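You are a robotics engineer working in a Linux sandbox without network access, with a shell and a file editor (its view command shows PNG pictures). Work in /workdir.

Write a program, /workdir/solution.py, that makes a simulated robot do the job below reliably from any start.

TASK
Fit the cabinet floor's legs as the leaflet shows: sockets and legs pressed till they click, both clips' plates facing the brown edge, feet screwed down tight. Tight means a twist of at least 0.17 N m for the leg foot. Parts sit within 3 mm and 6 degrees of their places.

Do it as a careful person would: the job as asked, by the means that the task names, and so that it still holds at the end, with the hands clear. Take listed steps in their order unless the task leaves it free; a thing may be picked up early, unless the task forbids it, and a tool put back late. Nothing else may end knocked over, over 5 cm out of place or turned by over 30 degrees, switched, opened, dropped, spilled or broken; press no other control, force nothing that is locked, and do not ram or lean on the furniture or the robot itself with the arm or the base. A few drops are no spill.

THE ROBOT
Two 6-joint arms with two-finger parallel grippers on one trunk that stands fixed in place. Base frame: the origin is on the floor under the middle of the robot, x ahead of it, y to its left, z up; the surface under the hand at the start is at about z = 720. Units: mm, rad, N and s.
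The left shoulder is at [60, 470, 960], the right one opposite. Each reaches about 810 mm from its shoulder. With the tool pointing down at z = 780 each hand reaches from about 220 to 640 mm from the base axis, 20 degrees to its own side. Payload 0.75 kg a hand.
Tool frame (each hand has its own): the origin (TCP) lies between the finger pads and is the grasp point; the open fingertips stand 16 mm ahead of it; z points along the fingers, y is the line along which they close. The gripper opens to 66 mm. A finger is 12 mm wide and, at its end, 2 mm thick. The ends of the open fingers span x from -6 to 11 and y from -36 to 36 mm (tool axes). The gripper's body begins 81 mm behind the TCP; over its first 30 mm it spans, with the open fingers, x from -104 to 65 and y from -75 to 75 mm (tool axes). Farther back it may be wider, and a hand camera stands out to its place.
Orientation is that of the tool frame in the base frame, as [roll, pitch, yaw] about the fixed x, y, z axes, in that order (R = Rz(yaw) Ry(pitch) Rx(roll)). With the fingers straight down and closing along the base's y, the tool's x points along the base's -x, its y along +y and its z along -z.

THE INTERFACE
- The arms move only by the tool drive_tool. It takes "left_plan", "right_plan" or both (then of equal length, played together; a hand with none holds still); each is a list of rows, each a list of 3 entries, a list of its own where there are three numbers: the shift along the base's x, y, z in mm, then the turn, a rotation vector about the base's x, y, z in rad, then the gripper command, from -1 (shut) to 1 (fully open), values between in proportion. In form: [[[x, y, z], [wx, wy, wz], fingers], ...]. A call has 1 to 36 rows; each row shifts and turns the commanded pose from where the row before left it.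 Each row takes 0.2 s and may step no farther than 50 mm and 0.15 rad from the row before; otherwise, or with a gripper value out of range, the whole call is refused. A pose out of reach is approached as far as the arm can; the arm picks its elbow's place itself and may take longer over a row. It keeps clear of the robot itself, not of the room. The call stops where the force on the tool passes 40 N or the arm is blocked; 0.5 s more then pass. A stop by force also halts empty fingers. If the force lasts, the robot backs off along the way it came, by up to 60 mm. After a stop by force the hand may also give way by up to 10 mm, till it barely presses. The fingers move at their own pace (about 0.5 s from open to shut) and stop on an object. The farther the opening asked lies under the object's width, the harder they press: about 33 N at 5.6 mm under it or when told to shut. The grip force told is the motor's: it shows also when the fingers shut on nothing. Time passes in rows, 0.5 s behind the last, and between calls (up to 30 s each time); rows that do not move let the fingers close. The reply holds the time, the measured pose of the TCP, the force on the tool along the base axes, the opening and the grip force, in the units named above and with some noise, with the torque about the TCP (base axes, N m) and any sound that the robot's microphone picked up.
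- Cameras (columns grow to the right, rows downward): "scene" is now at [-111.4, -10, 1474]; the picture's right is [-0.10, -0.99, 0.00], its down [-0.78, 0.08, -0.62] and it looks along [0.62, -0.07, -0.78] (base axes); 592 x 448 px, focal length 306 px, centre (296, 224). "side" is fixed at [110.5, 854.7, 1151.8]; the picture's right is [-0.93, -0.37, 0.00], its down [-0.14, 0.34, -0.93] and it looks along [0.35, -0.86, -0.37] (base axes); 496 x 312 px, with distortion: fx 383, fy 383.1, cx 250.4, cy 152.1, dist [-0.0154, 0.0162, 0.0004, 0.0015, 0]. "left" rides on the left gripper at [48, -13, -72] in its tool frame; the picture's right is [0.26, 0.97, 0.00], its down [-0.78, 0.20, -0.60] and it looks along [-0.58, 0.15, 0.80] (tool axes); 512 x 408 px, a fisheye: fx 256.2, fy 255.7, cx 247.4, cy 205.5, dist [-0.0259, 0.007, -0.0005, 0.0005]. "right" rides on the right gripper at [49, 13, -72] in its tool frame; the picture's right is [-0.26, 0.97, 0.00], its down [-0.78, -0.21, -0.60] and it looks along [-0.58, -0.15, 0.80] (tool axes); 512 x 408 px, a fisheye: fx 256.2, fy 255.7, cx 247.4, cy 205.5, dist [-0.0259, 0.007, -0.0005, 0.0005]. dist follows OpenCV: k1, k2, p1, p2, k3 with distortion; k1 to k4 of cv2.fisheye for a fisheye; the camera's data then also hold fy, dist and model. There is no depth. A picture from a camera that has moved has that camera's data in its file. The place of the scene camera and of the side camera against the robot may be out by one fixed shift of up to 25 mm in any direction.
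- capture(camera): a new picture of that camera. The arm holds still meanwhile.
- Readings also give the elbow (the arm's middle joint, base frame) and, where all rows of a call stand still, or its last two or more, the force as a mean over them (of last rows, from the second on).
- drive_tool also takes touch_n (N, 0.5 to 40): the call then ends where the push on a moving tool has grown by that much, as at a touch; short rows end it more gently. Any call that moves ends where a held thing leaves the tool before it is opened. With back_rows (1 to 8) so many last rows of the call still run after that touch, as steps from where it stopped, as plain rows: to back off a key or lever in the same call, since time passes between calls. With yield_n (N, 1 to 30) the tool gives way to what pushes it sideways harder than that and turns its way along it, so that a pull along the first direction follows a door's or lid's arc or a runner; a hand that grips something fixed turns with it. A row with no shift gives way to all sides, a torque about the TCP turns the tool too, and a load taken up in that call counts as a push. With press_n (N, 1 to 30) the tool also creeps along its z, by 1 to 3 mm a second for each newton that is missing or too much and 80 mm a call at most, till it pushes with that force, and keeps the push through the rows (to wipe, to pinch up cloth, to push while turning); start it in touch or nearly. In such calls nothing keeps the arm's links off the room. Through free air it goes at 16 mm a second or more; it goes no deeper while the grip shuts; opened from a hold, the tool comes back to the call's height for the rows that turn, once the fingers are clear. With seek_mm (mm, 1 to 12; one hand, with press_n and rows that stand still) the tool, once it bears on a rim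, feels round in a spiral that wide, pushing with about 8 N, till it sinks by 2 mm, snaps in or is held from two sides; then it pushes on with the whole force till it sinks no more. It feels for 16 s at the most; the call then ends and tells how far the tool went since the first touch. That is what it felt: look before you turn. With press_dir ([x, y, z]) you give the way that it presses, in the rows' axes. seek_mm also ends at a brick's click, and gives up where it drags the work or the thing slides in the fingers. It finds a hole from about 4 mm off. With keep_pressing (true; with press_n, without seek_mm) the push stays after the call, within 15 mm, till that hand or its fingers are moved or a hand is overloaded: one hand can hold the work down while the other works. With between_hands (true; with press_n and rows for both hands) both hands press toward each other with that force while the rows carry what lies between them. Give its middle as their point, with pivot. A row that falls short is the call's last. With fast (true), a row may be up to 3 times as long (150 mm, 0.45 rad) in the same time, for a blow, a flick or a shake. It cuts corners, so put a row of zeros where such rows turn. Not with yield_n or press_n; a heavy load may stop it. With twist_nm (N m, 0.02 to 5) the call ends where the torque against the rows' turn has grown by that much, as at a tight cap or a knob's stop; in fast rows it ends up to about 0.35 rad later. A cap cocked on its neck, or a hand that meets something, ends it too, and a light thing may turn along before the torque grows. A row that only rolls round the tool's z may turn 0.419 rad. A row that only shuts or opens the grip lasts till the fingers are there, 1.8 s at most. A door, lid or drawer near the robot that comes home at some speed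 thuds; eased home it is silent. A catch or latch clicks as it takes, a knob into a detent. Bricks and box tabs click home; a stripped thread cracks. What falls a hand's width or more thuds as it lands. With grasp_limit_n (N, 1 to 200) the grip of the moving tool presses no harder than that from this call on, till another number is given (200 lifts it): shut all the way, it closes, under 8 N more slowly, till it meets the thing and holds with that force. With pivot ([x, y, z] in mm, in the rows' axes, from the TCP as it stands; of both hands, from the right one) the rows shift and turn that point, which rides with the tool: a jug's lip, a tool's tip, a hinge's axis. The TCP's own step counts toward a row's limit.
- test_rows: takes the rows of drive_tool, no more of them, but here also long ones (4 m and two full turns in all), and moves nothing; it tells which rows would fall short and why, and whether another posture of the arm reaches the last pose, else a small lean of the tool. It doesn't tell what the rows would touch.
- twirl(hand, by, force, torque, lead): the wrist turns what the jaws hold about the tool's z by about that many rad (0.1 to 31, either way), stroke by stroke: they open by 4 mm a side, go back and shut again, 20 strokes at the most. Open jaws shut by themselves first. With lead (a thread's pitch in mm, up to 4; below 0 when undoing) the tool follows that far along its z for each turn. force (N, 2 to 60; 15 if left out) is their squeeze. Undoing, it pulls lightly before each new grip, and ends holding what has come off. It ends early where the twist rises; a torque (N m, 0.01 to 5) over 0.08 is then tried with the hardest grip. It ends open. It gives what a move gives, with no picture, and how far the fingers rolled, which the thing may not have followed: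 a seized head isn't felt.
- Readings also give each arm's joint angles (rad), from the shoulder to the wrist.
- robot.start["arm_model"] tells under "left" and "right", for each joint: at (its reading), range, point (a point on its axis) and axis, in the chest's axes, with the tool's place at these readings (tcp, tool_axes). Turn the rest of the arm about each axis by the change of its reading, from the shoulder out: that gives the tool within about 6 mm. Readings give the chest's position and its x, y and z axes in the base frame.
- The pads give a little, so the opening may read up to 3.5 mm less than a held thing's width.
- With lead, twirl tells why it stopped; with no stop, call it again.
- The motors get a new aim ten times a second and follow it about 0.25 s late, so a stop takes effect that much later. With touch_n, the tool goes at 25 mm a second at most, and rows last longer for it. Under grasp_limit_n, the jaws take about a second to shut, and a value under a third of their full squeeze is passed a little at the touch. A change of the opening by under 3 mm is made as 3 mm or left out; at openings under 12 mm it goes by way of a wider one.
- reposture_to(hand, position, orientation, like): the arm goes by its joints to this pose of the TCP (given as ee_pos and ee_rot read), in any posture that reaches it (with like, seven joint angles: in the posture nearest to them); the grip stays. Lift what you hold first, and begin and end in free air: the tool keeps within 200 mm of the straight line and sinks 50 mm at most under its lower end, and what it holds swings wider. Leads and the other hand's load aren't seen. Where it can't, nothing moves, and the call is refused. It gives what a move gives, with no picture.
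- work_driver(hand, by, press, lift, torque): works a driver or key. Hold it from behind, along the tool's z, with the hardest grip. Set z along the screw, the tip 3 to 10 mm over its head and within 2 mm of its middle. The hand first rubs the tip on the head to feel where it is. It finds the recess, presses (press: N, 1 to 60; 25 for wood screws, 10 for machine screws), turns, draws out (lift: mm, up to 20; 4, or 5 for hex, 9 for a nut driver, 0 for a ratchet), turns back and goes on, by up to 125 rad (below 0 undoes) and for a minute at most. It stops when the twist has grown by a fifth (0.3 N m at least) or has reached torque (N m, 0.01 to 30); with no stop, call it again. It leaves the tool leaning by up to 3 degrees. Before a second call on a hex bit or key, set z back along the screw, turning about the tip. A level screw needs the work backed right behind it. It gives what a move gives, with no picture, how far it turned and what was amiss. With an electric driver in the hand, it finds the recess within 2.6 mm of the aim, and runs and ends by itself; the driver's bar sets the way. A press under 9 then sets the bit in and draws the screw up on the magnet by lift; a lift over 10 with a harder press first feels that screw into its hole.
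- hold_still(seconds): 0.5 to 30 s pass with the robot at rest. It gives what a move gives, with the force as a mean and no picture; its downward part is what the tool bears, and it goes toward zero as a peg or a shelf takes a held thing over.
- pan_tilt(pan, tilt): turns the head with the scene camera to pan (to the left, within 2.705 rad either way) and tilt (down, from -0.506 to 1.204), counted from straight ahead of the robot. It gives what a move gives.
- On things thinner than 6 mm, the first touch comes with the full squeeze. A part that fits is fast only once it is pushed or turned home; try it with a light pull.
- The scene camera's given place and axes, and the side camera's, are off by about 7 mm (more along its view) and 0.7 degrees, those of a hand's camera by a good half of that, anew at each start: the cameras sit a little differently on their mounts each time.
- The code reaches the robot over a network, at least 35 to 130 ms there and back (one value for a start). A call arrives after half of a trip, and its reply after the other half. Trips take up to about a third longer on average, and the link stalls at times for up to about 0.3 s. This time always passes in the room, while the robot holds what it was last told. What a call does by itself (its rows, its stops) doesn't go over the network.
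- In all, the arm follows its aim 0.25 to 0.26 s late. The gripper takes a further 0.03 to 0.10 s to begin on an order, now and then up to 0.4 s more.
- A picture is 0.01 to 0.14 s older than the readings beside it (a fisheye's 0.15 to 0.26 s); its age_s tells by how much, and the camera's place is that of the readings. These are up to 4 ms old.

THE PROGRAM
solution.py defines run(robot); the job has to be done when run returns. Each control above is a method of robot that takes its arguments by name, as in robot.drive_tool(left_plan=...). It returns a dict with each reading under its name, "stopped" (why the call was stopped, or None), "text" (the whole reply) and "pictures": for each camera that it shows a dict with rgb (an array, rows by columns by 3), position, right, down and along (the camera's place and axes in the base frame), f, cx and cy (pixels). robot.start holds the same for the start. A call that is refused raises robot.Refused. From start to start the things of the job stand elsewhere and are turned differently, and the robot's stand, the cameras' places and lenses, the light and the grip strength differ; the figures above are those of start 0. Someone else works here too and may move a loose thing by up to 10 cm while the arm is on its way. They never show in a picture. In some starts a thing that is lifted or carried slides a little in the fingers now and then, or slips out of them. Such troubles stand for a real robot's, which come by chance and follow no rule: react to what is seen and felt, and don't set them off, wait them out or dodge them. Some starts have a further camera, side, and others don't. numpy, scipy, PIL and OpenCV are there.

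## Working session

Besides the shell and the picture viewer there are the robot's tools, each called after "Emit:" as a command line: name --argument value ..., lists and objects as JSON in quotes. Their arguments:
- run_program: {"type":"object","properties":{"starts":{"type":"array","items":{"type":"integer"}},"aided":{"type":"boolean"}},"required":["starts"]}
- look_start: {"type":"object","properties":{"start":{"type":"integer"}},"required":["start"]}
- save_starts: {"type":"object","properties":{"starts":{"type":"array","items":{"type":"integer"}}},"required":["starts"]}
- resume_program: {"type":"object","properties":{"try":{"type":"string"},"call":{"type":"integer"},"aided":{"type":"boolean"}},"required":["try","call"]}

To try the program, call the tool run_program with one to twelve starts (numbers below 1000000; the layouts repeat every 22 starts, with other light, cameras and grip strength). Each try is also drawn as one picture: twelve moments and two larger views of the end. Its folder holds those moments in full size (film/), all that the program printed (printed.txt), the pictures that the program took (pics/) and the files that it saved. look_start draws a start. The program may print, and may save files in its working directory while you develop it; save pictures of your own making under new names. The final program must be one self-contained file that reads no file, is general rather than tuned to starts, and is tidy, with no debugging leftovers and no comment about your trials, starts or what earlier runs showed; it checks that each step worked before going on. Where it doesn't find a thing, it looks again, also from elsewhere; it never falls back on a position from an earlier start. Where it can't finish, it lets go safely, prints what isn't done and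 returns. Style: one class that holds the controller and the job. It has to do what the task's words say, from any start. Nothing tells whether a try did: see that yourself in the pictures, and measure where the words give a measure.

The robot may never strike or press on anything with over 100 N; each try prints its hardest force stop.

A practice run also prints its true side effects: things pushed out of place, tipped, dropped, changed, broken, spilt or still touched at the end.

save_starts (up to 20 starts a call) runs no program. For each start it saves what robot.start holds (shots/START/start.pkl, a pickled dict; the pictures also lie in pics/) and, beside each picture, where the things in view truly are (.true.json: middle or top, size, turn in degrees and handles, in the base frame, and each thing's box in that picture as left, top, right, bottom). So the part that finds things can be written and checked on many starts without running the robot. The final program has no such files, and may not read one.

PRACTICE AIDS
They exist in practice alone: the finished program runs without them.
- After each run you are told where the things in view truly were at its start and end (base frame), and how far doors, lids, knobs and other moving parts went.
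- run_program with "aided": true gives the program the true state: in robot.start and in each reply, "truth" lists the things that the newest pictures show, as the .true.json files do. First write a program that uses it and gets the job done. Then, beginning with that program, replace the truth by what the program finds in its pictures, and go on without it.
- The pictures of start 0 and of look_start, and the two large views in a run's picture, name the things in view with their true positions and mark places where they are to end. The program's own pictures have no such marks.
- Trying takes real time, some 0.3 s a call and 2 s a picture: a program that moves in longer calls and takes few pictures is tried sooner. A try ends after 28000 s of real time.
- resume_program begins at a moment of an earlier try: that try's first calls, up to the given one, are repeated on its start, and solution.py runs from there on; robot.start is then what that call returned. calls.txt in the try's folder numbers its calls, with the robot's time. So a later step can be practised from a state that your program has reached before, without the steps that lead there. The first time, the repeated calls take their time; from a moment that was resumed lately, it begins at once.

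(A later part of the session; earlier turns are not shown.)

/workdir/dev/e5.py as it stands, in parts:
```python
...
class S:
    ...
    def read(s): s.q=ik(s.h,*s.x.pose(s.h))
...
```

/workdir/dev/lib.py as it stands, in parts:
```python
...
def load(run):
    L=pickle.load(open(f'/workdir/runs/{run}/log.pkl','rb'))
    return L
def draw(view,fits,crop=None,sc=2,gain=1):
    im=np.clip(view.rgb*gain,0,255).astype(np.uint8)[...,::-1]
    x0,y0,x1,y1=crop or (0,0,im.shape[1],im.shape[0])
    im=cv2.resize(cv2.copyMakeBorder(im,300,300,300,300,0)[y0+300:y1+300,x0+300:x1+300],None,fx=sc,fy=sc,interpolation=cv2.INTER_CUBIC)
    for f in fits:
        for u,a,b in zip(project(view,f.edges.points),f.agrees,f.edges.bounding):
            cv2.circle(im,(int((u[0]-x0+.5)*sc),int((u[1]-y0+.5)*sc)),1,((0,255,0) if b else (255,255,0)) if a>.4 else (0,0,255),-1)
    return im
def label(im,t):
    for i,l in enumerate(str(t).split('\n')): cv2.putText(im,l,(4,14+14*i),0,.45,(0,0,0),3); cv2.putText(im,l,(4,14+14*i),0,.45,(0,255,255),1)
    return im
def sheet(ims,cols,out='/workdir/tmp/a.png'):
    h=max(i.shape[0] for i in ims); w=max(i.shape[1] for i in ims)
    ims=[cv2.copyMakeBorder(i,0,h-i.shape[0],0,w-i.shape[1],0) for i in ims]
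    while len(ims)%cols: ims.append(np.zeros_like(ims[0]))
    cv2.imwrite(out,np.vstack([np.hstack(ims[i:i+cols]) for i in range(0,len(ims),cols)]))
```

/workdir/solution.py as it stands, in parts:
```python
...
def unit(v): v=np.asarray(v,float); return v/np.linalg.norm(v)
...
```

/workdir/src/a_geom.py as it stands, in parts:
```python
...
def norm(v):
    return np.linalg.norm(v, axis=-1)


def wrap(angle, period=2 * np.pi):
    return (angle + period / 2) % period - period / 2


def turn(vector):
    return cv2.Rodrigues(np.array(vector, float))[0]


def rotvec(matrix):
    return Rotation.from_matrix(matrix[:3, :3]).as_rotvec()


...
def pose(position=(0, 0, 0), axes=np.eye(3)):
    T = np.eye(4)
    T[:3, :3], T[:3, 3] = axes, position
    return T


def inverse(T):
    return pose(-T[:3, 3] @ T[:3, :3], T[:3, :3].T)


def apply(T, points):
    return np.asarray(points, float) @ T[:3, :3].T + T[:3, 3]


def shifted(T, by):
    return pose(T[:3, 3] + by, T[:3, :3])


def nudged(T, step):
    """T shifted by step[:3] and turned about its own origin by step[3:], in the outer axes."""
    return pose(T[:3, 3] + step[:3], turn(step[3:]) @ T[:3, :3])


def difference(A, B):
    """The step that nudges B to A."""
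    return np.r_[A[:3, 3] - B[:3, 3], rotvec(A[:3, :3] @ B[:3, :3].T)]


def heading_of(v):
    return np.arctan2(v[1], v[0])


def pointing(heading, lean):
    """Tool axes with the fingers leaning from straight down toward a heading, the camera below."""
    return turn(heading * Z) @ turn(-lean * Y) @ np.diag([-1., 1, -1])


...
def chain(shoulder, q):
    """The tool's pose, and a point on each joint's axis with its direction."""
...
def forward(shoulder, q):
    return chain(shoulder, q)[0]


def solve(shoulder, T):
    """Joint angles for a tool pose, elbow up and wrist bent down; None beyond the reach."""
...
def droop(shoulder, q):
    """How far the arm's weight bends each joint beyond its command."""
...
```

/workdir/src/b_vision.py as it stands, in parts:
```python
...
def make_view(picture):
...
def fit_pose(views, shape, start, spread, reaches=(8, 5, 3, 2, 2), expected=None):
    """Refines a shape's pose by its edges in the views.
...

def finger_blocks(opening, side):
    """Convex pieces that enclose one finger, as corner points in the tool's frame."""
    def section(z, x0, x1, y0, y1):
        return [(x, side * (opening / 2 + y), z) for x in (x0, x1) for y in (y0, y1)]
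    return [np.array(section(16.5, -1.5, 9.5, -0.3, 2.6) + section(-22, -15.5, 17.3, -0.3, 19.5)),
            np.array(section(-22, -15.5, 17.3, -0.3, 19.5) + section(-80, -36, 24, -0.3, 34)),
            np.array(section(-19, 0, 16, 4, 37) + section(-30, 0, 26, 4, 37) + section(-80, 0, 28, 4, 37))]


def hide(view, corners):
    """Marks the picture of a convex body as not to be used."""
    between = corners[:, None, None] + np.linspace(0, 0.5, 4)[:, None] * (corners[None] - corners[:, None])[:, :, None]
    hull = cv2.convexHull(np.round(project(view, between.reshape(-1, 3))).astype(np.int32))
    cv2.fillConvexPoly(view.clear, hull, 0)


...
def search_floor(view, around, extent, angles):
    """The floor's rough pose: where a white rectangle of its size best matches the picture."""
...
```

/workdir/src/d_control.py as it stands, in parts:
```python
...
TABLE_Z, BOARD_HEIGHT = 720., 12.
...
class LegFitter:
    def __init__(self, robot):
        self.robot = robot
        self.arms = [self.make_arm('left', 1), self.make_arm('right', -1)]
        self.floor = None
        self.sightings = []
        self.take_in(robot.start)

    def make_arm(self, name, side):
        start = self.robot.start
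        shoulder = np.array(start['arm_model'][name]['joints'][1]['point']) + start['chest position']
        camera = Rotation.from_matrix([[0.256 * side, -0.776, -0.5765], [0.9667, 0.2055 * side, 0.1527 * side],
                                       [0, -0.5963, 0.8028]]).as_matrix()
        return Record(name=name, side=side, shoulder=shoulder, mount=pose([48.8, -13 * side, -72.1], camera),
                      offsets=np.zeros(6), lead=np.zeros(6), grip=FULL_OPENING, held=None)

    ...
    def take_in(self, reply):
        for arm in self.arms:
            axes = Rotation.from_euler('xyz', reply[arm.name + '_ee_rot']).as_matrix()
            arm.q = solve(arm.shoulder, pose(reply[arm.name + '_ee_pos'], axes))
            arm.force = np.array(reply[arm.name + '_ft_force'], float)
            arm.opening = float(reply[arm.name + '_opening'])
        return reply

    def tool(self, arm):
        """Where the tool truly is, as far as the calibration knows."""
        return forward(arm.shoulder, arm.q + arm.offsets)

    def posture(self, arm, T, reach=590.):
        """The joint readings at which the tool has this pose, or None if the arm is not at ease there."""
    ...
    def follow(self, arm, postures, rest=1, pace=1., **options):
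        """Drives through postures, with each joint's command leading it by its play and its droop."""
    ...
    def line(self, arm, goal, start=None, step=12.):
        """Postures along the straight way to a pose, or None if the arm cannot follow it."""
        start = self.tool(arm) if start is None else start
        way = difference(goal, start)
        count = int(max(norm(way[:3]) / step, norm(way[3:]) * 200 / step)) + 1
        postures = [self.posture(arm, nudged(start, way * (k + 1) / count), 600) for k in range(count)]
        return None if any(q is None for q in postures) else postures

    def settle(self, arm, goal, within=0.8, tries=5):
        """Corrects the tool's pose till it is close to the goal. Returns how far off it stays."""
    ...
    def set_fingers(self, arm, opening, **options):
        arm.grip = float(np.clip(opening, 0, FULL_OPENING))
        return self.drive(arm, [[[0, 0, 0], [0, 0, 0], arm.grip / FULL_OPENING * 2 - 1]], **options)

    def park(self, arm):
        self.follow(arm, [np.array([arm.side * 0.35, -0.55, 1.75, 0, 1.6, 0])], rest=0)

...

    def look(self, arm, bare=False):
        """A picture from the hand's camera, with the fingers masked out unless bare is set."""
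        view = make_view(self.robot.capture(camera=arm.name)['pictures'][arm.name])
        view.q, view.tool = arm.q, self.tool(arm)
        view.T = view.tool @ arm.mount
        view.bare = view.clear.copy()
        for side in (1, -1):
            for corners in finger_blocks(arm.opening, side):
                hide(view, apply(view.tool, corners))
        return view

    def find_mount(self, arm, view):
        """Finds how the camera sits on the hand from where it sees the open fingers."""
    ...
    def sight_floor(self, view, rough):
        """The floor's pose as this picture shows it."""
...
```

```bash
cd /workdir
python3 - <<'E'
import re
s=open('src/d_control.py').read()
s=s.replace("np.array(start['arm_model'][name]['joints'][1]['point']) + start['chest position']","np.round(np.add(start['arm_model'][name]['point'][1], start['chest position']))")
s=s.replace("mount=pose([48.8, -13 * side, -72.1], camera),\n                      offsets=np.zeros(6),","mount=mount, nominal_mount=mount, fingers=None,\n                      offsets=np.zeros(6),")
s=s.replace("        return Record(name=name, side=side,","        mount = pose([48.8, -13 * side, -72.1], camera)\n        return Record(name=name, side=side,")
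s=s.replace("def look(self, arm, bare=False):","def look(self, arm):").replace(", with the fingers masked out unless bare is set.",", with the fingers masked out.")
s+='''    def note_sighting(self, arm, view, fit):
        """Keeps a sight of the floor for the calibration, weighted by how well it fixes each direction."""
        lever = np.eye(6)
        lever[:3, 3:] = np.cross(fit.T[:3, 3] - view.T[:3, 3], np.eye(3))
        unmodelled = lever @ np.diag([0.7] * 3 + [0.15 * DEG] * 3) ** 2 @ lever.T
        covariance = np.linalg.inv(fit.information + np.diag([1e-3] * 3 + [50] * 3)) + unmodelled
        self.sightings.append(Record(arm=arm, q=view.q, seen=inverse(view.T) @ fit.T,
                                     weight=np.linalg.inv(np.linalg.cholesky(covariance))))

    def adjust(self):
        """Fits the floor's pose, the joints' offsets and the cameras' mounts to all sightings."""
        spread = np.r_[15, 15, 1.5, 0.1 * DEG, 0.1 * DEG, 3 * DEG, ([2 * DEG] * 6 + [5] * 3 + [0.4 * DEG] * 3) * 2]

        def misfits(x):
            values = (x * spread).reshape(5, 6)
            self.floor, errors = nudged(self.rough_floor, values[0]), [x]
            for arm, offsets, mount in zip(self.arms, values[1::2], values[2::2]):
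                arm.offsets, arm.mount = offsets, nudged(arm.nominal_mount, mount)
                if arm.fingers is not None:
                    errors.append(difference(arm.mount @ arm.fingers, pose()) / ([0.3] * 3 + [0.6 * DEG] * 3))
            for s in self.sightings:
                floor = forward(s.arm.shoulder, s.q + s.arm.offsets) @ s.arm.mount @ s.seen
                errors.append(s.weight @ difference(floor, self.floor))
            return np.concatenate(errors)

        self.calibration = least_squares(misfits, self.calibration, loss='soft_l1', f_scale=2., xtol=1e-4).x
        return misfits(self.calibration)

    def find_floor(self):
        """Finds the floor roughly with the scene camera, turning the head if need be."""
        level = pose([480, 0, TABLE_Z + BOARD_HEIGHT + FLOOR.thickness])
        for pan, tilt in ((0, 0.95), (0.3, 0.8), (-0.3, 0.8)):
            self.robot.pan_tilt(pan=pan, tilt=tilt)
            view = make_view(self.robot.capture(camera='scene')['pictures']['scene'])
            found = search_floor(view, level, 200, np.arange(-24, 25, 3) * DEG)
            fit = fit_pose([view], FLOOR, found, [20, 20, 20, 0.7 * DEG, 0.7 * DEG, 3 * DEG], (6, 4, 3, 2, 2))
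            if fit.score > 0.35:
                self.rough_floor = self.floor = pose([*fit.T[:2, 3], level[2, 3]], turn(heading_of(fit.T[:, 0]) * Z))
                return True
        return False

    def calibrate(self, arm):
        """Looks at the floor from several postures to learn how the arm's readings are off."""
        good = 0
        for x, y, z, heading, lean in ((-50, 110, 110, -20, 0), (-60, 90, 70, 25, 25), (-70, 130, 60, -80, 35),
                                       (0, 140, 60, -20, 35), (-60, 150, 50, 70, 10), (-50, 100, 50, -110, 15),
                                       (10, 170, 90, -45, 25), (-90, 170, 45, 20, 45), (-80, 150, 130, -30, 0),
                                       (-100, 130, 80, 0, 15), (-70, 180, 80, -60, 10)):
            goal = self.floor @ pose([x, y * arm.side, z], pointing(heading * arm.side * DEG, lean * DEG))
            q = self.posture(arm, goal, 598)
            if q is None or good >= 7:
                continue
            self.travel(arm, goal)
            view = self.look(arm)
            if arm.fingers is None:
                fingers = self.find_mount(arm, view)
                if fingers.score > 0.6:
                    arm.fingers = inverse(arm.mount) @ fingers.T
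            fit = self.sight_floor(view, rough=good < 3)
            if fit.score > 0.5 and fit.count > 80:
                good += 1
                self.note_sighting(arm, view, fit)
                self.adjust()
        return good >= 4 and arm.fingers is not None

'''
s=s.replace("        self.floor = None\n        self.sightings = []\n","        self.floor = self.rough_floor = None\n        self.sightings, self.calibration = [], np.zeros(30)\n")
open('src/d_control.py','w').write(s)
E
cat > dev/t1.py <<'E'
PARTS='abd'; exec(open('/workdir/dev/lib.py').read())
class Fake:
    def __init__(s,start): s.start=start
    def pan_tilt(s,**k): pass
    def capture(s,camera): return s.cur
for st in range(20):
    d=pickle.load(open(f'/workdir/shots/{st}/start.pkl','rb')); r=Fake(d); r.cur=d; J=LegFitter(r)
    tr=[t for t in json.load(open(f'/workdir/shots/{st}/pics/000_scene.true.json'))['things'] if t['name']=='cabinet floor'][0]['centre']
    ok=J.find_floor(); print(st,ok,ok and (J.floor[:3,3]-tr-[4.75,0,9]).round(),ok and round(heading_of(J.floor[:,0])/DEG,1),end=' | ')
print()
for run in ('003_start0','003_start2','003_start4'):
    L=load(run); r=Fake(L[0][2]); J=LegFitter(r); r.cur=L[0][2]; J.find_floor(); ims=[]; cnt={'left':0,'right':0}
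    t=time.time()
    for n,k,o in L[1:]:
        if 'left_ee_pos' in o: J.take_in(o)
        if n=='capture' and k['camera'] in cnt:
            arm=J.arms[k['camera']=='right']; r.cur=o; v=J.look(arm)
            if arm.fingers is None:
                f=J.find_mount(arm,v); print('fingers',round(f.score,2),difference(inverse(f.T)@arm.mount,arm.mount)*[1,1,1,57,57,57])
                if f.score>.6: arm.fingers=inverse(arm.mount)@f.T
            f=J.sight_floor(v,cnt[arm.name]<3); print('%.2f/%d/%.1f'%(f.score,f.count,norm(f.T[:3,3]-J.floor[:3,3])),end=' ')
            if len(ims)<8 and cnt[arm.name]%6==0:
                v.rgb=v.rgb*(.6+.4*v.clear[...,None])+(1-v.clear[...,None])*np.array([60,0,0]); ims.append(draw(v,[f],sc=1))
            if f.score>.5 and f.count>80:
                cnt[arm.name]+=1; J.note_sighting(arm,v,f)
                if cnt[arm.name]<8: J.adjust()
    e=J.adjust(); print('\n',run,time.time()-t,np.sqrt(np.mean(e[42:]**2)),J.floor[:3,3],rotvec(J.floor)/DEG)
    for a in J.arms: print(a.offsets/DEG,difference(a.mount,a.nominal_mount)*[1,1,1,57,57,57])
sheet(ims,4)
E
python3 dev/t1.py
```

```text
0 True [-30.  -4.   0.] -0.7 | 1 True [-6. 10.  0.] -0.8 | 2 True [-36.   9.   0.] 0.6 | 3 True [ 3. 21.  0.] 0.4 | 4 True [-22.  -3.   0.] 0.7 | 5 True [ 5. -3.  0.] 0.0 | 6 True [-4. -3.  0.] -0.6 | 7 True [ -3. -17.   0.] -0.4 | 8 True [-18.  -8.   0.] -0.8 | 9 True [ -9. -15.   0.] -0.4 | 10 True [-17.  -7.   0.] 0.2 | 11 True [ -8. -13.   0.] -0.3 | 12 True [-9. 15.  0.] 0.7 | 13 True [-16.   3.   0.] -0.3 | 14 True [15. 13.  0.] -0.7 | 15 True [ 1. 17.  0.] -0.2 | 16 True [-3. -5.  0.] 0.0 | 17 True [-5. -1.  0.] 0.3 | 18 True [ 5. -8.  0.] -0.3 | 19 True [ 7. 16.  0.] -0.3 | 
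fingers 0.95 [ 1.05  0.35 -2.42 -0.15  0.24 -0.3 ]
0.97/208/23.8 0.95/252/2.8 0.97/218/1.7 0.97/188/1.3 0.98/225/0.8 0.98/256/1.0 0.97/239/0.4 0.96/163/0.8 0.95/150/1.3 0.96/219/0.5 0.96/209/0.7 0.96/222/0.7 0.98/254/0.3 0.97/261/1.3 0.97/209/1.3 0.95/201/0.4 0.94/243/0.3 0.97/222/0.9 0.96/253/0.6 0.96/208/0.6 0.94/173/0.7 0.96/290/0.6 fingers 0.93 [-8.69 -1.42  2.5  -0.02 -0.22 -0.08]
0.91/217/14.9 0.96/171/2.6 0.97/218/0.9 0.97/256/0.3 0.97/216/0.7 0.97/234/0.4 0.96/149/0.4 0.97/212/0.3 0.98/263/0.5 0.95/99/0.6 0.97/223/0.3 0.97/255/0.5 0.97/185/0.3 0.97/209/0.5 0.98/256/0.7 0.97/221/0.5 0.96/240/0.5 0.97/191/0.4 0.97/187/0.3 0.97/166/0.5 0.97/234/0.4 0.98/291/0.6 0.97/130/6.3 0.96/120/3.1 0.95/94/1.4 
 003_start0 6.3176703453063965 0.6719368278602045 [463.31 -58.95 750.47] [0.07 0.   0.48]
[ 1.52  0.04 -0.32 -3.53  2.48 -0.5 ] [ 0.62  0.68 -2.56 -0.13  0.37 -0.11]
[ 0.79 -0.15  0.21 -1.3  -0.51 -0.26] [-8.73 -1.64  2.6  -0.2  -0.33 -0.03]
fingers 0.94 [ 1.45 -1.84 -2.83 -0.22  0.18 -0.22]
0.96/197/32.2 0.97/217/4.8 0.96/177/1.6 0.94/300/0.3 0.97/152/2.1 0.97/293/1.8 0.97/277/0.6 0.97/203/0.7 0.97/228/1.0 0.97/316/0.3 0.97/179/1.0 0.97/259/0.3 0.97/190/0.8 0.96/217/0.8 0.98/234/1.7 0.98/201/0.9 0.87/259/0.5 0.97/169/0.6 0.96/232/0.9 0.96/160/0.5 0.97/162/0.2 0.97/265/0.5 fingers 0.93 [-0.83  3.7   2.34 -0.33  0.13  0.09]
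0.96/255/18.6 0.95/167/1.3 0.97/232/1.1 0.97/272/1.3 0.97/187/1.6 0.97/335/0.8 0.98/322/0.4 0.96/341/1.8 0.97/287/0.6 0.97/267/0.7 0.96/243/0.4 0.97/199/0.5 0.97/255/0.7 0.97/217/1.0 0.97/221/0.4 0.97/255/0.7 0.98/317/1.3 0.94/164/1.2 0.93/207/0.6 0.97/207/0.7 0.97/176/0.3 0.97/275/0.4 0.96/156/4.8 0.95/105/2.7 0.95/111/3.7 
 003_start2 6.171938419342041 0.5773815039968865 [515.9   -9.37 746.91] [0.03 0.36 0.17]
[ 1.21  0.17  0.26 -2.9  -0.35 -0.44] [ 1.05 -1.67 -2.85 -0.16  0.14 -0.08]
[ 0.35  0.35  0.02 -0.65 -0.8  -1.77] [-1.32  3.45  2.33 -0.49  0.12 -0.03]
fingers 0.81 [ 0.89  0.45 -1.3  -0.2  -0.13 -0.17]
0.96/193/27.4 0.97/223/1.0 0.97/185/2.6 0.97/218/1.2 0.98/241/1.3 0.98/327/2.2 0.97/286/0.4 0.92/216/2.0 0.96/155/1.9 0.97/241/0.2 0.98/241/0.2 0.94/179/0.8 0.94/195/1.1 0.97/178/1.6 0.96/254/0.4 0.97/227/1.8 0.97/249/1.2 0.97/230/1.4 0.97/173/1.3 0.98/274/2.3 0.96/218/2.5 0.98/229/0.7 fingers 0.95 [-2.9   2.6   0.31  0.05 -0.32 -0.05]
0.97/175/12.3 0.98/238/1.2 0.96/95/2.9 0.97/161/1.4 0.97/203/0.6 0.96/133/0.6 0.98/231/0.6 0.93/271/1.1 0.97/246/0.5 0.96/261/0.9 0.97/161/1.0 0.97/316/1.2 0.96/181/0.5 0.97/245/0.6 0.96/228/0.5 0.97/221/1.1 0.96/227/0.5 0.97/199/0.7 0.98/273/0.7 0.97/180/0.9 0.95/157/0.4 0.98/243/0.8 0.97/112/1.2 0.96/106/2.4 0.94/81/1.1 
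 003_start4 6.1664814949035645 0.4653907967727007 [462.64  42.11 746.78] [-0.06  0.44  0.29]
[ 0.27  0.6  -0.13  0.06  0.96  1.29] [ 0.86  0.59 -1.14 -0.17 -0.25 -0.02]
[ 0.28  0.3   0.1   0.26 -0.73  1.74] [-3.22  2.62  0.34 -0.04 -0.44  0.02]
```

View /workdir/tmp/a.png

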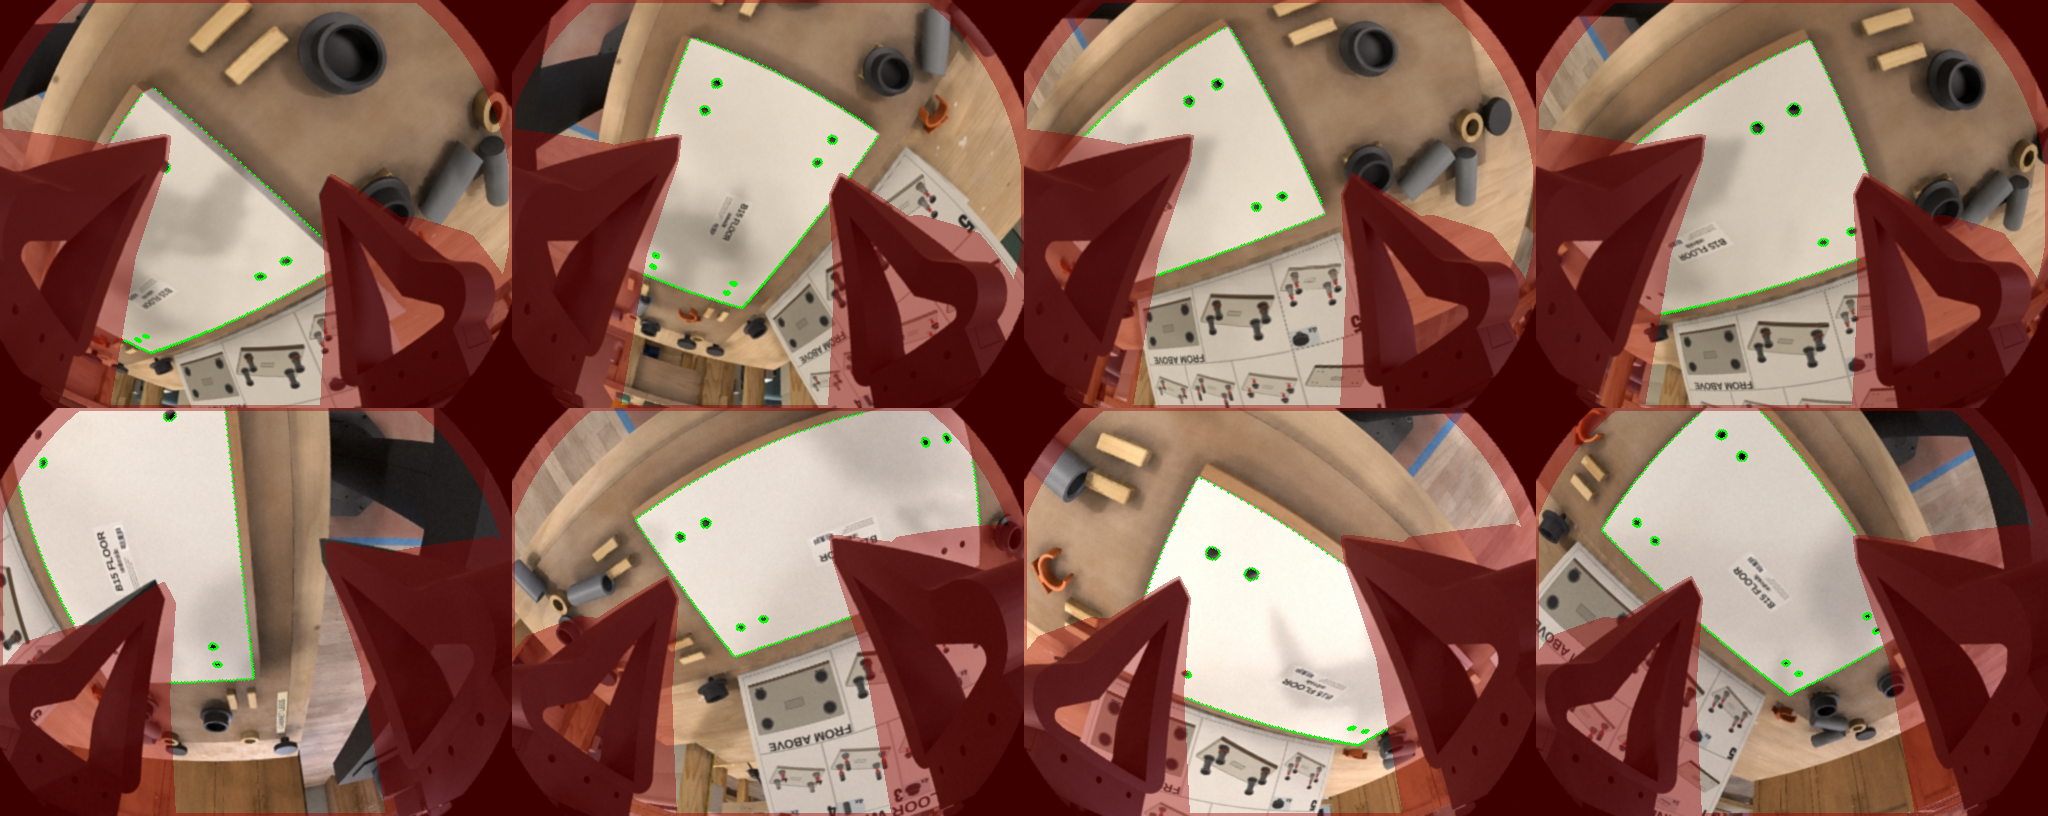

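```bash
cd /workdir
python3 - <<'E'
s=open('src/b_vision.py').read()
a=s.index("def finger_blocks"); b=s.index("def hide(")
s=s[:a]+'''def finger_hulls(opening, side):
    """Convex pieces that hide what one finger hides from the hand's camera, in the tool's frame."""
    tip = [(-1.4, -0.3, 16), (9.4, -0.3, 16), (9.4, 2.5, 16), (-1.4, 2.5, 16)]
    waist = [(-14.5, 3.3, -20), (16.4, -0.3, -20), (16.4, 18, -20)]
    root = [(-36, 9, -80), (22, -0.3, -80), (22, 30, -80)]
    boss = [(x, y, z) for y in (8, 33) for x, z in ((12, -23), (21, -30), (24, -40), (24, -80))]
    return [(np.array(piece) + opening / 2 * Y) * [1, side, 1] for piece in (tip + waist, waist + root, boss)]


'''+s[b:]
open('src/b_vision.py','w').write(s)
s=open('src/d_control.py').read().replace('finger_blocks','finger_hulls'); open('src/d_control.py','w').write(s)
E
cat > dev/t2.py <<'E'
exec(open('/workdir/dev/t1.py').read().split('for st in')[0])
ims=[]
for run in ('003_start0','003_start2','003_start4'):
    L=load(run); r=Fake(L[0][2]); J=LegFitter(r); r.cur=L[0][2]; J.find_floor(); cnt={'left':0,'right':0}
    for n,k,o in L[1:]:
        if 'left_ee_pos' in o: J.take_in(o)
        if n=='capture' and k['camera'] in cnt:
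            arm=J.arms[k['camera']=='right']; r.cur=o; v=J.look(arm)
            if arm.fingers is None: arm.fingers=inverse(arm.mount)@J.find_mount(arm,v).T
            f=J.sight_floor(v,cnt[arm.name]<3)
            cnt[arm.name]+=1; J.note_sighting(arm,v,f)
            if cnt[arm.name]<8: J.adjust()
    for tz,root,flex in ((1.5,0,0),(0.01,0,0),(0.01,2,0),(0.01,0,.5),(0.01,2,.5)):
        spread=np.r_[15,15,tz,tz*.07*DEG,tz*.07*DEG,3*DEG,([2*DEG]*6+[5]*3+[.4*DEG]*3+[root]*3+[flex,flex,flex*2*DEG])*2]
        def mis(x):
            v=(x*spread).reshape(7,6); F=nudged(J.rough_floor,v[0]); e=[x]
            for a,off,m,ex in zip(J.arms,v[1::3],v[2::3],v[3::3]):
                a.offsets,a.mount,a.ex=off,nudged(a.nominal_mount,m),ex; e.append(difference(a.mount@a.fingers,pose())/([.3]*3+[.6*DEG]*3))
            for s in J.sightings:
                a=s.arm; d=droop(a.shoulder,s.q)*np.r_[0,a.ex[3:5],0,0,0]; T,P,A=chain(a.shoulder,s.q); d[4]=a.ex[5]*np.cross(T[:3,2],-Z)@A[4]
                e.append(s.weight@difference(forward(a.shoulder+a.ex[:3],s.q+a.offsets+d)@a.mount@s.seen,F))
            return np.concatenate(e)
        x=least_squares(mis,np.zeros(42),loss='soft_l1',f_scale=2,xtol=1e-3).x; e=mis(x)
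        print(run,tz,root,flex,'rms %.2f'%np.sqrt(np.mean(e[54:]**2)),nudged(J.rough_floor,x[:6]*spread[:6])[:3,3],[a.ex*[1,1,1,1,1,57] for a in J.arms])
for st,h in ((0,'left'),(8,'right')):
    L=load(f'006_start{st}'); r=Fake(L[0][2]); J=LegFitter(r); arm=J.arms[h=='right']; c=0
    for n,k,o in L[1:]:
        if 'left_ee_pos' in o: J.take_in(o)
        if n=='capture' and k['camera']==h and c<5:
            r.cur=o
            if c==0: arm.mount=inverse(J.find_mount(arm,J.look(arm)).T)@arm.mount
            v=J.look(arm); c+=1; v.rgb=v.rgb*(.6+.4*v.clear[...,None])+(1-v.clear[...,None])*np.array([60,0,0])
            if c in (1,3,5): ims.append(draw(v,[],sc=1))
sheet(ims,3)
E
python3 dev/t2.py
```

```text
003_start0 1.5 0 0 rms 0.68 [463.23 -58.82 750.44] [array([ 0., -0., -0.,  0.,  0., -0.]), array([0., 0., 0., 0., 0., 0.])]
003_start0 0.01 0 0 rms 0.69 [463.4  -59.33 750.  ] [array([ 0., -0.,  0., -0., -0., -0.]), array([0., 0., 0., 0., 0., 0.])]
003_start0 0.01 2 0 rms 0.69 [462.93 -59.41 750.  ] [array([ 0.01,  0.32, -0.64, -0.  , -0.  ,  0.  ]), array([-0.37, -0.41, -0.19,  0.  ,  0.  ,  0.  ])]
003_start0 0.01 0 0.5 rms 0.68 [463.45 -59.29 750.  ] [array([ 0.  ,  0.  , -0.  , -0.01, -0.16, -0.25]), array([-0.  ,  0.  ,  0.  , -0.08,  0.31,  0.05])]
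003_start0 0.01 2 0.5 rms 0.67 [462.98 -59.19 750.  ] [array([ 0.01,  0.41, -0.82,  0.04, -0.18, -0.26]), array([-0.38, -0.5 ,  0.14, -0.1 ,  0.28,  0.07])]
003_start2 1.5 0 0 rms 0.57 [515.79  -9.32 746.84] [array([-0.,  0., -0.,  0.,  0., -0.]), array([0., 0., 0., 0., 0., 0.])]
003_start2 0.01 0 0 rms 0.68 [517.57  -9.54 750.  ] [array([ 0.,  0., -0., -0.,  0.,  0.]), array([0., 0., 0., 0., 0., 0.])]
003_start2 0.01 2 0 rms 0.66 [518.12  -9.47 750.  ] [array([-0.24, -0.59,  0.88, -0.  , -0.  , -0.  ]), array([-0.19,  0.74,  1.23,  0.  ,  0.  ,  0.  ])]
003_start2 0.01 0 0.5 rms 0.67 [517.36  -9.54 750.  ] [array([-0.  , -0.  , -0.  ,  0.19,  0.03, -0.07]), array([ 0.  , -0.  ,  0.  ,  0.11,  0.04,  0.17])]
003_start2 0.01 2 0.5 rms 0.66 [517.89  -9.34 750.  ] [array([-0.24, -0.64,  0.5 ,  0.17,  0.05,  0.01]), array([-0.19,  0.79,  1.09,  0.06,  0.09,  0.13])]
003_start4 1.5 0 0 rms 0.47 [462.57  41.98 746.6 ] [array([ 0., -0., -0.,  0., -0., -0.]), array([0., 0., 0., 0., 0., 0.])]
003_start4 0.01 0 0 rms 0.65 [464.43  42.42 750.  ] [array([ 0.,  0., -0.,  0., -0.,  0.]), array([0., 0., 0., 0., 0., 0.])]
003_start4 0.01 2 0 rms 0.63 [464.92  42.78 750.  ] [array([-0.1 , -1.35,  0.54,  0.  ,  0.  ,  0.  ]), array([-0.22,  1.23,  1.02,  0.  ,  0.  ,  0.  ])]
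003_start4 0.01 0 0.5 rms 0.65 [464.42  42.35 750.  ] [array([-0.  , -0.  ,  0.  ,  0.03, -0.17, -0.01]), array([ 0.  , -0.  ,  0.  ,  0.03, -0.13, -0.16])]
003_start4 0.01 2 0.5 rms 0.62 [464.88  42.81 750.  ] [array([-0.1 , -1.45,  0.38,  0.06, -0.11, -0.01]), array([-0.22,  1.32,  0.94, -0.  , -0.12, -0.22])]
```

View /workdir/tmp/a.png

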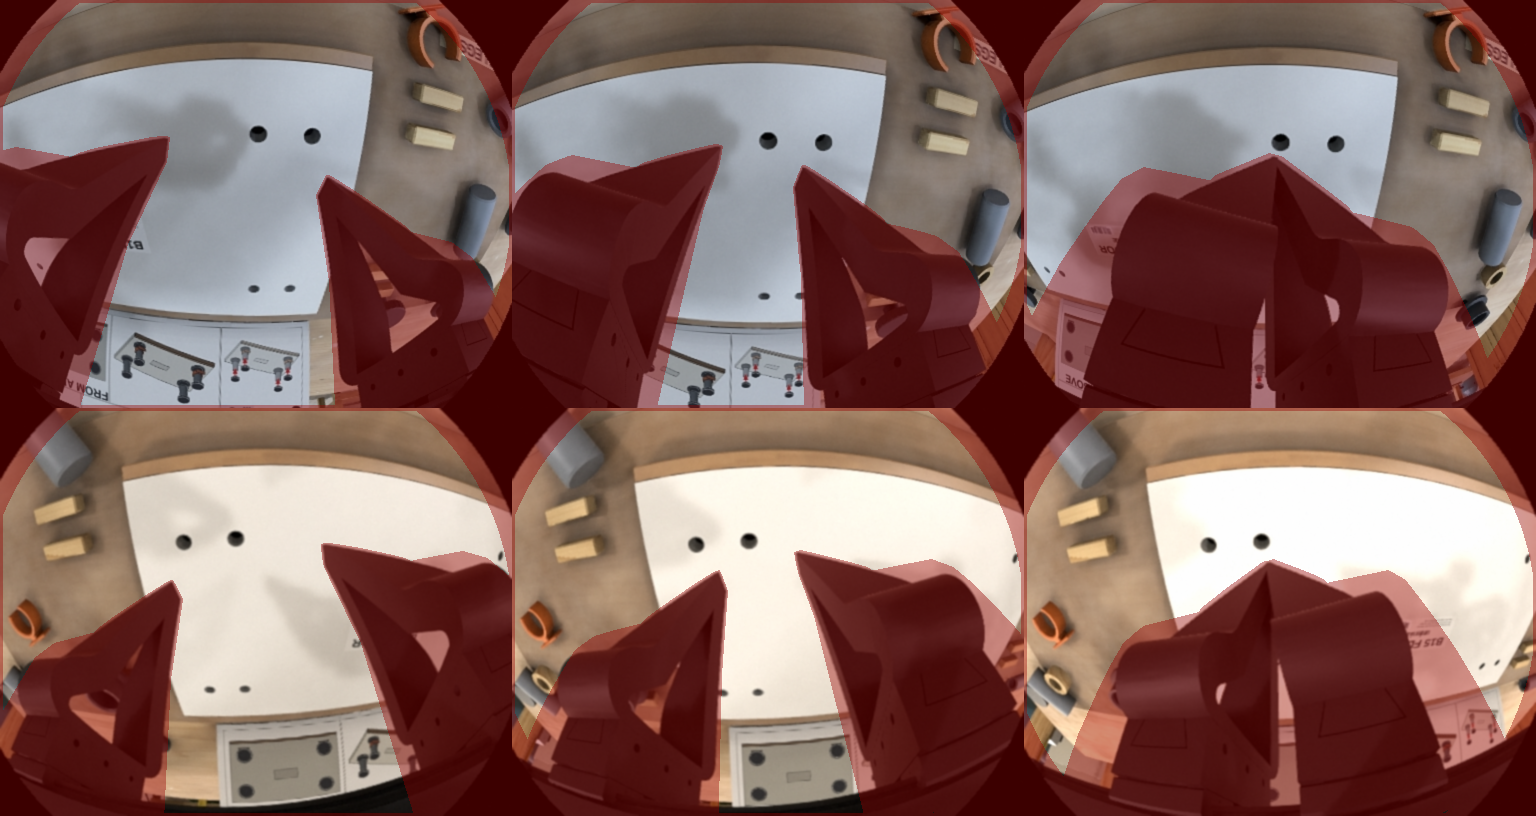

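```bash
cd /workdir
sed -i 's/np.r_\[15, 15, 1.5, 0.1 \* DEG, 0.1 \* DEG, 3 \* DEG,/np.r_[15, 15, 1.5, 1e-6, 1e-6, 3 * DEG,/' src/d_control.py
cat > dev/wrap.py <<'E'

import pickle,time,traceback
np.set_printoptions(precision=2, suppress=True, linewidth=170)
def say(*a):
    with open('out.txt','a') as f: print('[%d]'%(len(LOG)-1),*a,file=f)
LOG=[]
def _strip(o):
    o=dict(o)
    if o.get('pictures'): o['pictures']={c:{k:v for k,v in p.items() if k!='rgb'} for c,p in o['pictures'].items()}
    return o
class Proxy:
    def __init__(s,r): s.r=r; s.start=r.start; s.Refused=r.Refused; LOG.append(('start',{},_strip(r.start))); s.truth=r.start.get('truth',[])
    def __getattr__(s,name):
        def f(**kw):
            o=getattr(s.r,name)(**kw); LOG.append((name,kw,_strip(o)))
            if o.get('truth'): s.truth=o['truth']
            return o
        return f
def save(): pickle.dump(LOG,open('log.pkl','wb'))
def true_pose(t):
    return np.array(t['centre'],float)
def near(r,name,p): return min((t for t in r.truth if t['name']==name),key=lambda t:norm(np.array(t['centre'])[:2]-p[:2]))
def brief(t): return '%s %s yaw %g tilt %g z %s'%(t['name'],t['centre'],t['yaw'],t['tilt'],t['foot_top_z'])
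E
cat > dev/xtra.py <<'E'

class Exp(LegFitter):
    def travel(s,arm,goal,high=880):
        now=s.tool(arm); way=[]
        far=norm(goal[:2,3]-now[:2,3])>30 or norm(difference(goal,now)[3:])>.5
        if far:
            for T in (now,goal):
                for h in (high,high-30,high-60,0):
                    q=s.posture(arm,shifted(T,max(0,h-T[2,3])*Z),600)
                    if q is not None: break
                way.append(q if q is not None else arm.q)
        q=s.posture(arm,goal,602)
        if q is None: say('UNREACHABLE',goal[:3,3],solve(arm.shoulder,goal)); return False
        s.follow(arm,way+[q],rest=2); return True
    def go(s,arm,goal,within=.9,**k):
        o=s.follow(arm,s.line(arm,goal),**k); return s.settle(arm,goal,within) if within and not o['stopped'] else o['stopped']
    def setup(s,arms=(0,1)):
        for a in s.arms: s.park(a)
        s.find_floor()
        for i in arms: ok=s.calibrate(s.arms[i]); s.park(s.arms[i]); say('cal',ok,s.floor[:3,3],s.arms[i].offsets/DEG)
        s.dump()
    def dump(s): pickle.dump(dict(call=len(LOG)-1,floor=s.floor,rough=s.rough_floor,arms=[vars(a) for a in s.arms]),open('state%d.pkl'%(len(LOG)-1),'wb'))
    def restore(s,d):
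        s.floor=d['floor']; s.rough_floor=d['rough']
        for a,v in zip(s.arms,d['arms']): vars(a).update(v)
        s.take_in(s.robot.start)
    def snap(s,arm,tag=''):
        v=s.look(arm); VIEWS.append((len(LOG)-1,arm.name,v.tool,v.T,arm.opening,tag)); return v
    def take(s,arm,G,width,up=50):
        s.travel(arm,shifted(G,up*Z)); s.set_fingers(arm,min(66,width+22)); s.snap(arm,'pre')
        e=s.go(arm,G); s.set_fingers(arm,0); say('took',e,arm.opening); s.snap(arm,'took'); s.go(arm,shifted(G,up*Z),0)
VIEWS=[]
def run(robot):
    r=Proxy(robot); J=Exp(r)
    try: main(r,J)
    except Exception: traceback.print_exc()
    finally: save(); pickle.dump((VIEWS,J.floor),open('views.pkl','wb'))
E
cat > dev/mk.sh <<'E'
#!/bin/bash
# mk.sh experiment.py [state.pkl]
cd /workdir
cat src/[a-z]_*.py dev/wrap.py dev/xtra.py dev/$1 > solution.py
if [ -n "$2" ]; then python3 -c "print('STATE=pickle.loads(%r)'%open('$2','rb').read())" >> solution.py; fi
python3 -m py_compile solution.py
E
chmod +x dev/mk.sh
cat > dev/e7.py <<'E'
def main(r,J):
    J.setup(); A=J.arms[0]; F=J.floor
    T0=r.start['truth']; get=lambda n,p:min((t for t in T0 if t['name']==n),key=lambda t:norm(np.array(t['centre'][:2])-p))
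    def put(G,spot,heading,width):
        P=pose(apply(F,[*spot,0]),pointing(heading*DEG,0)); P[2,3]=F[2,3]+G
        J.travel(A,shifted(P,25*Z)); J.snap(A,'held'); e=J.go(A,P); J.set_fingers(A,width+14); J.go(A,shifted(P,60*Z),0); J.set_fingers(A,66); say('put',e)
        return apply(F,[*spot,12])
    def tour(c,tag,views):
        for h,l,d in views:
            R=pointing(h*DEG,l*DEG); look=R@A.mount[:3,:3]@unit([0,-.45,1]); cam=c-look*d
            G=pose(cam-R@A.mount[:3,3],R)
            if G[2,3]<800: G[2,3]=800
            if J.travel(A,G,840): J.snap(A,tag)
        say([brief(t) for t in r.truth if norm(np.array(t['centre'])-c)<40])
    t=get('leg socket',[472,421]); J.take(A,pose([*t['centre'][:2],t['foot_top_z'][1]],pointing(0,0)),42)
    c=put(35.5,(-60,70),0,42); tour(c,'socket',[(0,0,130),(0,55,130),(-90,55,130),(30,50,110),(-120,45,110)])
    t=get('leg foot',[378,418]); J.take(A,pose([*t['centre'][:2],t['foot_top_z'][1]+3],pointing(0,0)),49)
    c=put(34.5,(-10,150),0,49); tour(c,'foot',[(0,0,130),(10,55,130),(-90,55,130),(-50,60,110)])
    t=get('toe-kick clip',[315,182]); J.take(A,pose([*t['centre'][:2],t['foot_top_z'][0]+19],pointing(-10*DEG,0)),40)
    c=put(19.5,(-80,160),0,40); tour(c,'clip',[(0,0,120),(10,45,120),(-90,45,120),(-120,30,110),(60,30,110)])
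    J.park(A); J.dump()
E
dev/mk.sh e7.py
```

```text
(no output)
```

Emit:
run_program --starts '[0]' --aided true

```text
start 0: the program ran to its end; ended at 272 s after 129 calls; force stops 0; side effects: none; picture: runs/008_start0/film.png
truly, at the start (base frame, mm): toe-kick clip middle [315.0, 182.0, 739.0], turned -64.0 degrees; toe-kick clip middle [267.0, -167.0, 727.0], turned 21.0 degrees; leg socket middle [612.0, 342.0, 749.0], turned 64.0 degrees; cabinet leg middle [341.0, 298.0, 748.0], turned -57.0 degrees; leg foot middle [378.0, 418.0, 735.0], turned -96.0 degrees; leg socket middle [287.0, -300.0, 743.0], turned 0.0 degrees; cabinet leg middle [413.0, -451.0, 748.0], turned 105.0 degrees; leg foot middle [634.0, -378.0, 735.0], turned 40.0 degrees; leg socket middle [472.0, 421.0, 737.0], turned 3.0 degrees; cabinet leg middle [466.0, 287.0, 748.0], turned 14.0 degrees; leg foot middle [590.0, 215.0, 747.0], turned 115.0 degrees; leg socket middle [364.0, -547.0, 737.0], turned -56.0 degrees; cabinet leg middle [507.0, -601.0, 736.0], turned -139.0 degrees; leg foot middle [451.0, -306.0, 747.0], turned 155.0 degrees; cabinet floor middle [460.0, -60.0, 741.0], turned -90.0 degrees; cabinet legs kit board middle [460.0, -60.0, 734.0], turned -90.0 degrees
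truly, at the end (base frame, mm): toe-kick clip middle [381.0, 104.0, 757.0], turned -56.0 degrees; toe-kick clip middle [267.0, -167.0, 727.0], turned 21.0 degrees; leg socket middle [612.0, 342.0, 749.0], turned 64.0 degrees; cabinet leg middle [341.0, 298.0, 748.0], turned -57.0 degrees; leg foot middle [450.0, 91.0, 765.0], turned -95.0 degrees; leg socket middle [287.0, -300.0, 743.0], turned 0.0 degrees; cabinet leg middle [413.0, -451.0, 748.0], turned 105.0 degrees; leg foot middle [634.0, -378.0, 735.0], turned 40.0 degrees; leg socket middle [556.0, 423.0, 737.0], turned 2.0 degrees; cabinet leg middle [466.0, 287.0, 748.0], turned 14.0 degrees; leg foot middle [590.0, 215.0, 747.0], turned 115.0 degrees; leg socket middle [364.0, -547.0, 737.0], turned -56.0 degrees; cabinet leg middle [507.0, -601.0, 736.0], turned -139.0 degrees; leg foot middle [451.0, -306.0, 747.0], turned 155.0 degrees
```

```bash
cd /workdir; cat runs/008_start0/out.txt; cat >> dev/lib.py <<'E'
def load(run):
    L=pickle.load(open(f'/workdir/runs/{run}/log.pkl','rb')); return L
def pic(run,L,i,cam):
    p=dict(L[i][2]['pictures'][cam])
    if 'rgb' not in p: p['rgb']=cv2.imread(f'/workdir/runs/{run}/pics/{i:03d}_{cam}.png')[...,::-1]
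    return p
def views_of(run):
    L=load(run); V,F=pickle.load(open(f'/workdir/runs/{run}/views.pkl','rb')); out=[]
    for i,h,tool,T,op,tag in V:
        v=make_view(pic(run,L,i,h)); v.i,v.h,v.tool,v.T,v.opening,v.tag,v.bare=i,h,tool,T,op,tag,v.clear.copy(); v.truth=L[i][2].get('truth',[])
        for side in (1,-1):
            for c in finger_hulls(op,side): hide(v,apply(tool,c))
        out.append(v)
    return out,F
E
python3 - <<'E'
exec(open('/workdir/dev/lib.py').read())
V,F=views_of('008_start0'); sheet([label(draw(v,[],sc=.75),f'{v.i} {v.tag}') for v in V],5)
E
```

```text
[20] cal True [445.12 -72.36 750.37] [-0.41 -0.05 -0.18 -3.59  2.36 -0.43]
[38] cal True [462.85 -59.15 750.45] [ 0.79 -0.22  0.27 -1.23 -0.45 -0.29]
[45] took 0.7434304556076514 0.0
[58] put 1.9805414793489533
[71] []
[78] took 0.6708009459166058 48.2
[91] put 1.0941216895189856
[98] UNREACHABLE [446.85 106.27 802.62] [-0.7   0.62  2.05 -2.87  0.58  3.  ]
[98] ['leg foot [450.0, 91.0, 765.0] yaw -95 tilt 0 z [750.0, 781.0]']
[108] took 1.2864661277438616 51.2
[116] put 0.629747613366036
[128] ['toe-kick clip [381.0, 104.0, 757.0] yaw -56 tilt 0 z [750.0, 765.0]'][ WARN:0@0.434] global loadsave.cpp:275 findDecoder imread_('/workdir/runs/008_start0/pics/041_left.png'): can't open/read file: check file path/integrity
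Traceback (most recent call last):
  File "<stdin>", line 2, in <module>
  File "<string>", line 33, in views_of
  File "<string>", line 28, in pic
TypeError: 'NoneType' object is not subscriptable
```

View /workdir/tmp/a.png

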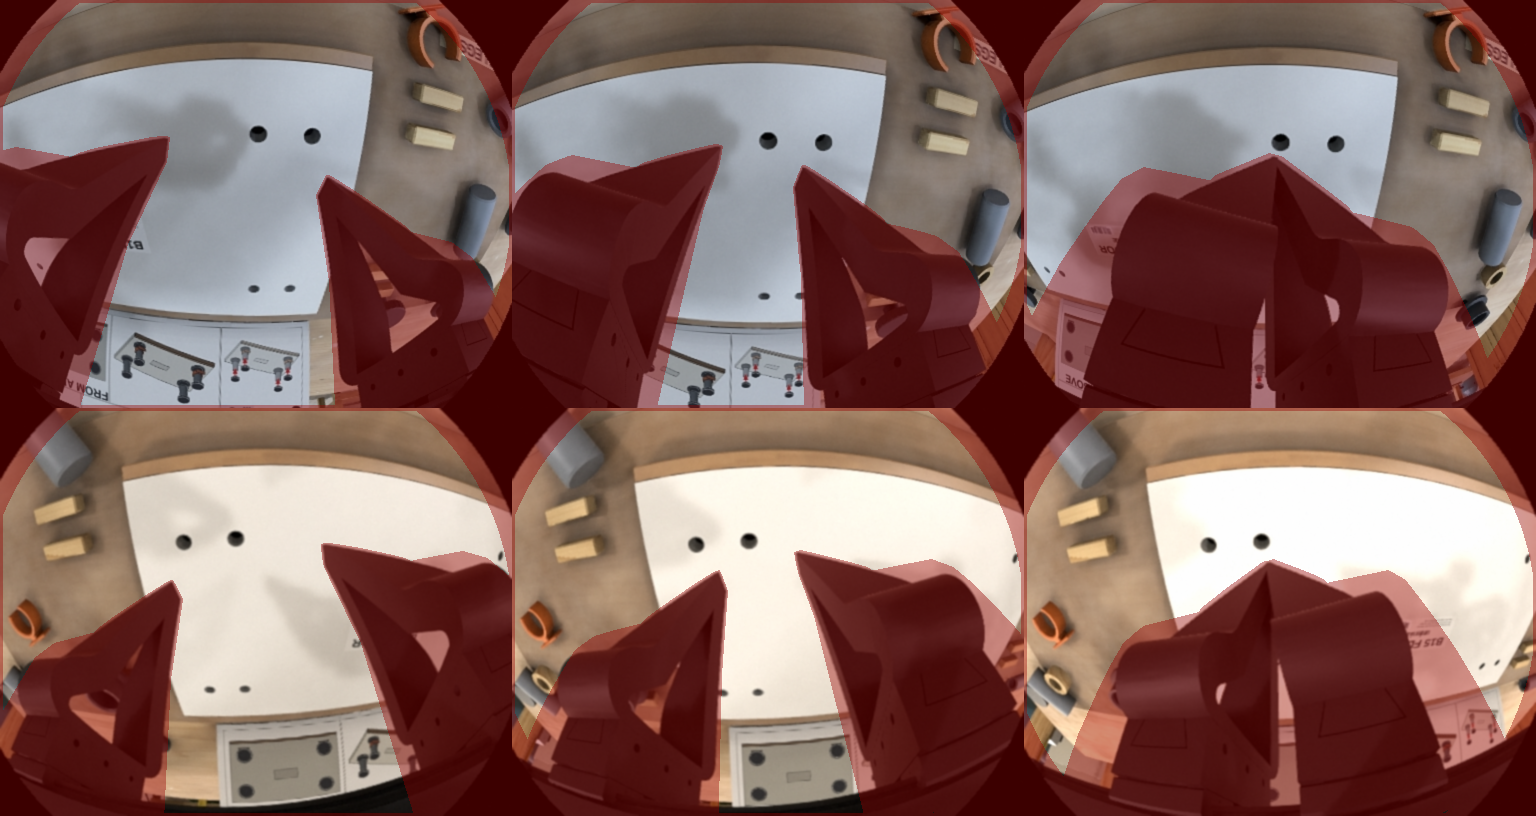

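```bash
cd /workdir; sed -n '1,8p;36,52p' runs/008_start0/calls.txt | cut -c1-150; ls runs/008_start0/pics | grep png | tr '\n' ' '
```

```text
1 3.6 s drive_tool
2 6.3 s drive_tool
3 7.5 s pan_tilt
4 7.5 s capture
5 12.6 s drive_tool
6 12.6 s capture
7 16.7 s drive_tool
8 16.7 s capture
36 102.1 s drive_tool
37 102.2 s capture
38 107.5 s drive_tool
39 111.7 s drive_tool
40 112.4 s drive_tool
41 112.5 s capture
42 114.3 s drive_tool
43 115.2 s drive_tool
44 116.2 s drive_tool
45 117.3 s drive_tool
46 117.4 s capture
47 119.2 s drive_tool
48 123.9 s drive_tool
49 124.0 s capture
50 125.4 s drive_tool
51 126.3 s drive_tool
52 127.3 s drive_tool
000_left.png 000_right.png 000_scene.png 000_side.png 005_scene.png 008_left.png 010_left.png 013_left.png 016_left.png 019_left.png 023_left.png 026_left.png 030_right.png 032_right.png 036_right.png 040_right.png 044_right.png 047_right.png 050_right.png 055_left.png 061_left.png 065_left.png 077_left.png 080_left.png 084_left.png 088_left.png 092_left.png 095_left.png 101_left.png 105_left.png 117_left.png 119_left.png 123_left.png 126_left.png 135_left.png 138_left.png 145_left.png 147_left.png 151_left.png 153_left.png 157_left.png 
```

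```bash
cd /workdir; cat >> dev/lib.py <<'E'
def pic(run,L,i,cam):
    p=dict(L[i][2]['pictures'][cam])
    if 'rgb' not in p:
        k=sum(1 for n,kw,o in L[:i+1] if cam in (o.get('pictures') or {}))
        fs=sorted(glob.glob(f'/workdir/runs/{run}/pics/*_{cam}.png'),key=lambda f:int(os.path.basename(f).split('_')[0]))
        n=sum(1 for n,kw,o in L if cam in (o.get('pictures') or {}))
        p['rgb']=cv2.imread(fs[k-1+len(fs)-n])[...,::-1]
    return p
E
python3 - <<'E'
exec(open('/workdir/dev/lib.py').read())
V,F=views_of('008_start0'); sheet([label(draw(v,[],sc=.75),f'{v.i} {v.tag}') for v in V if not 49<=v.i<=71],4)
E
```

```text
(no output)
```

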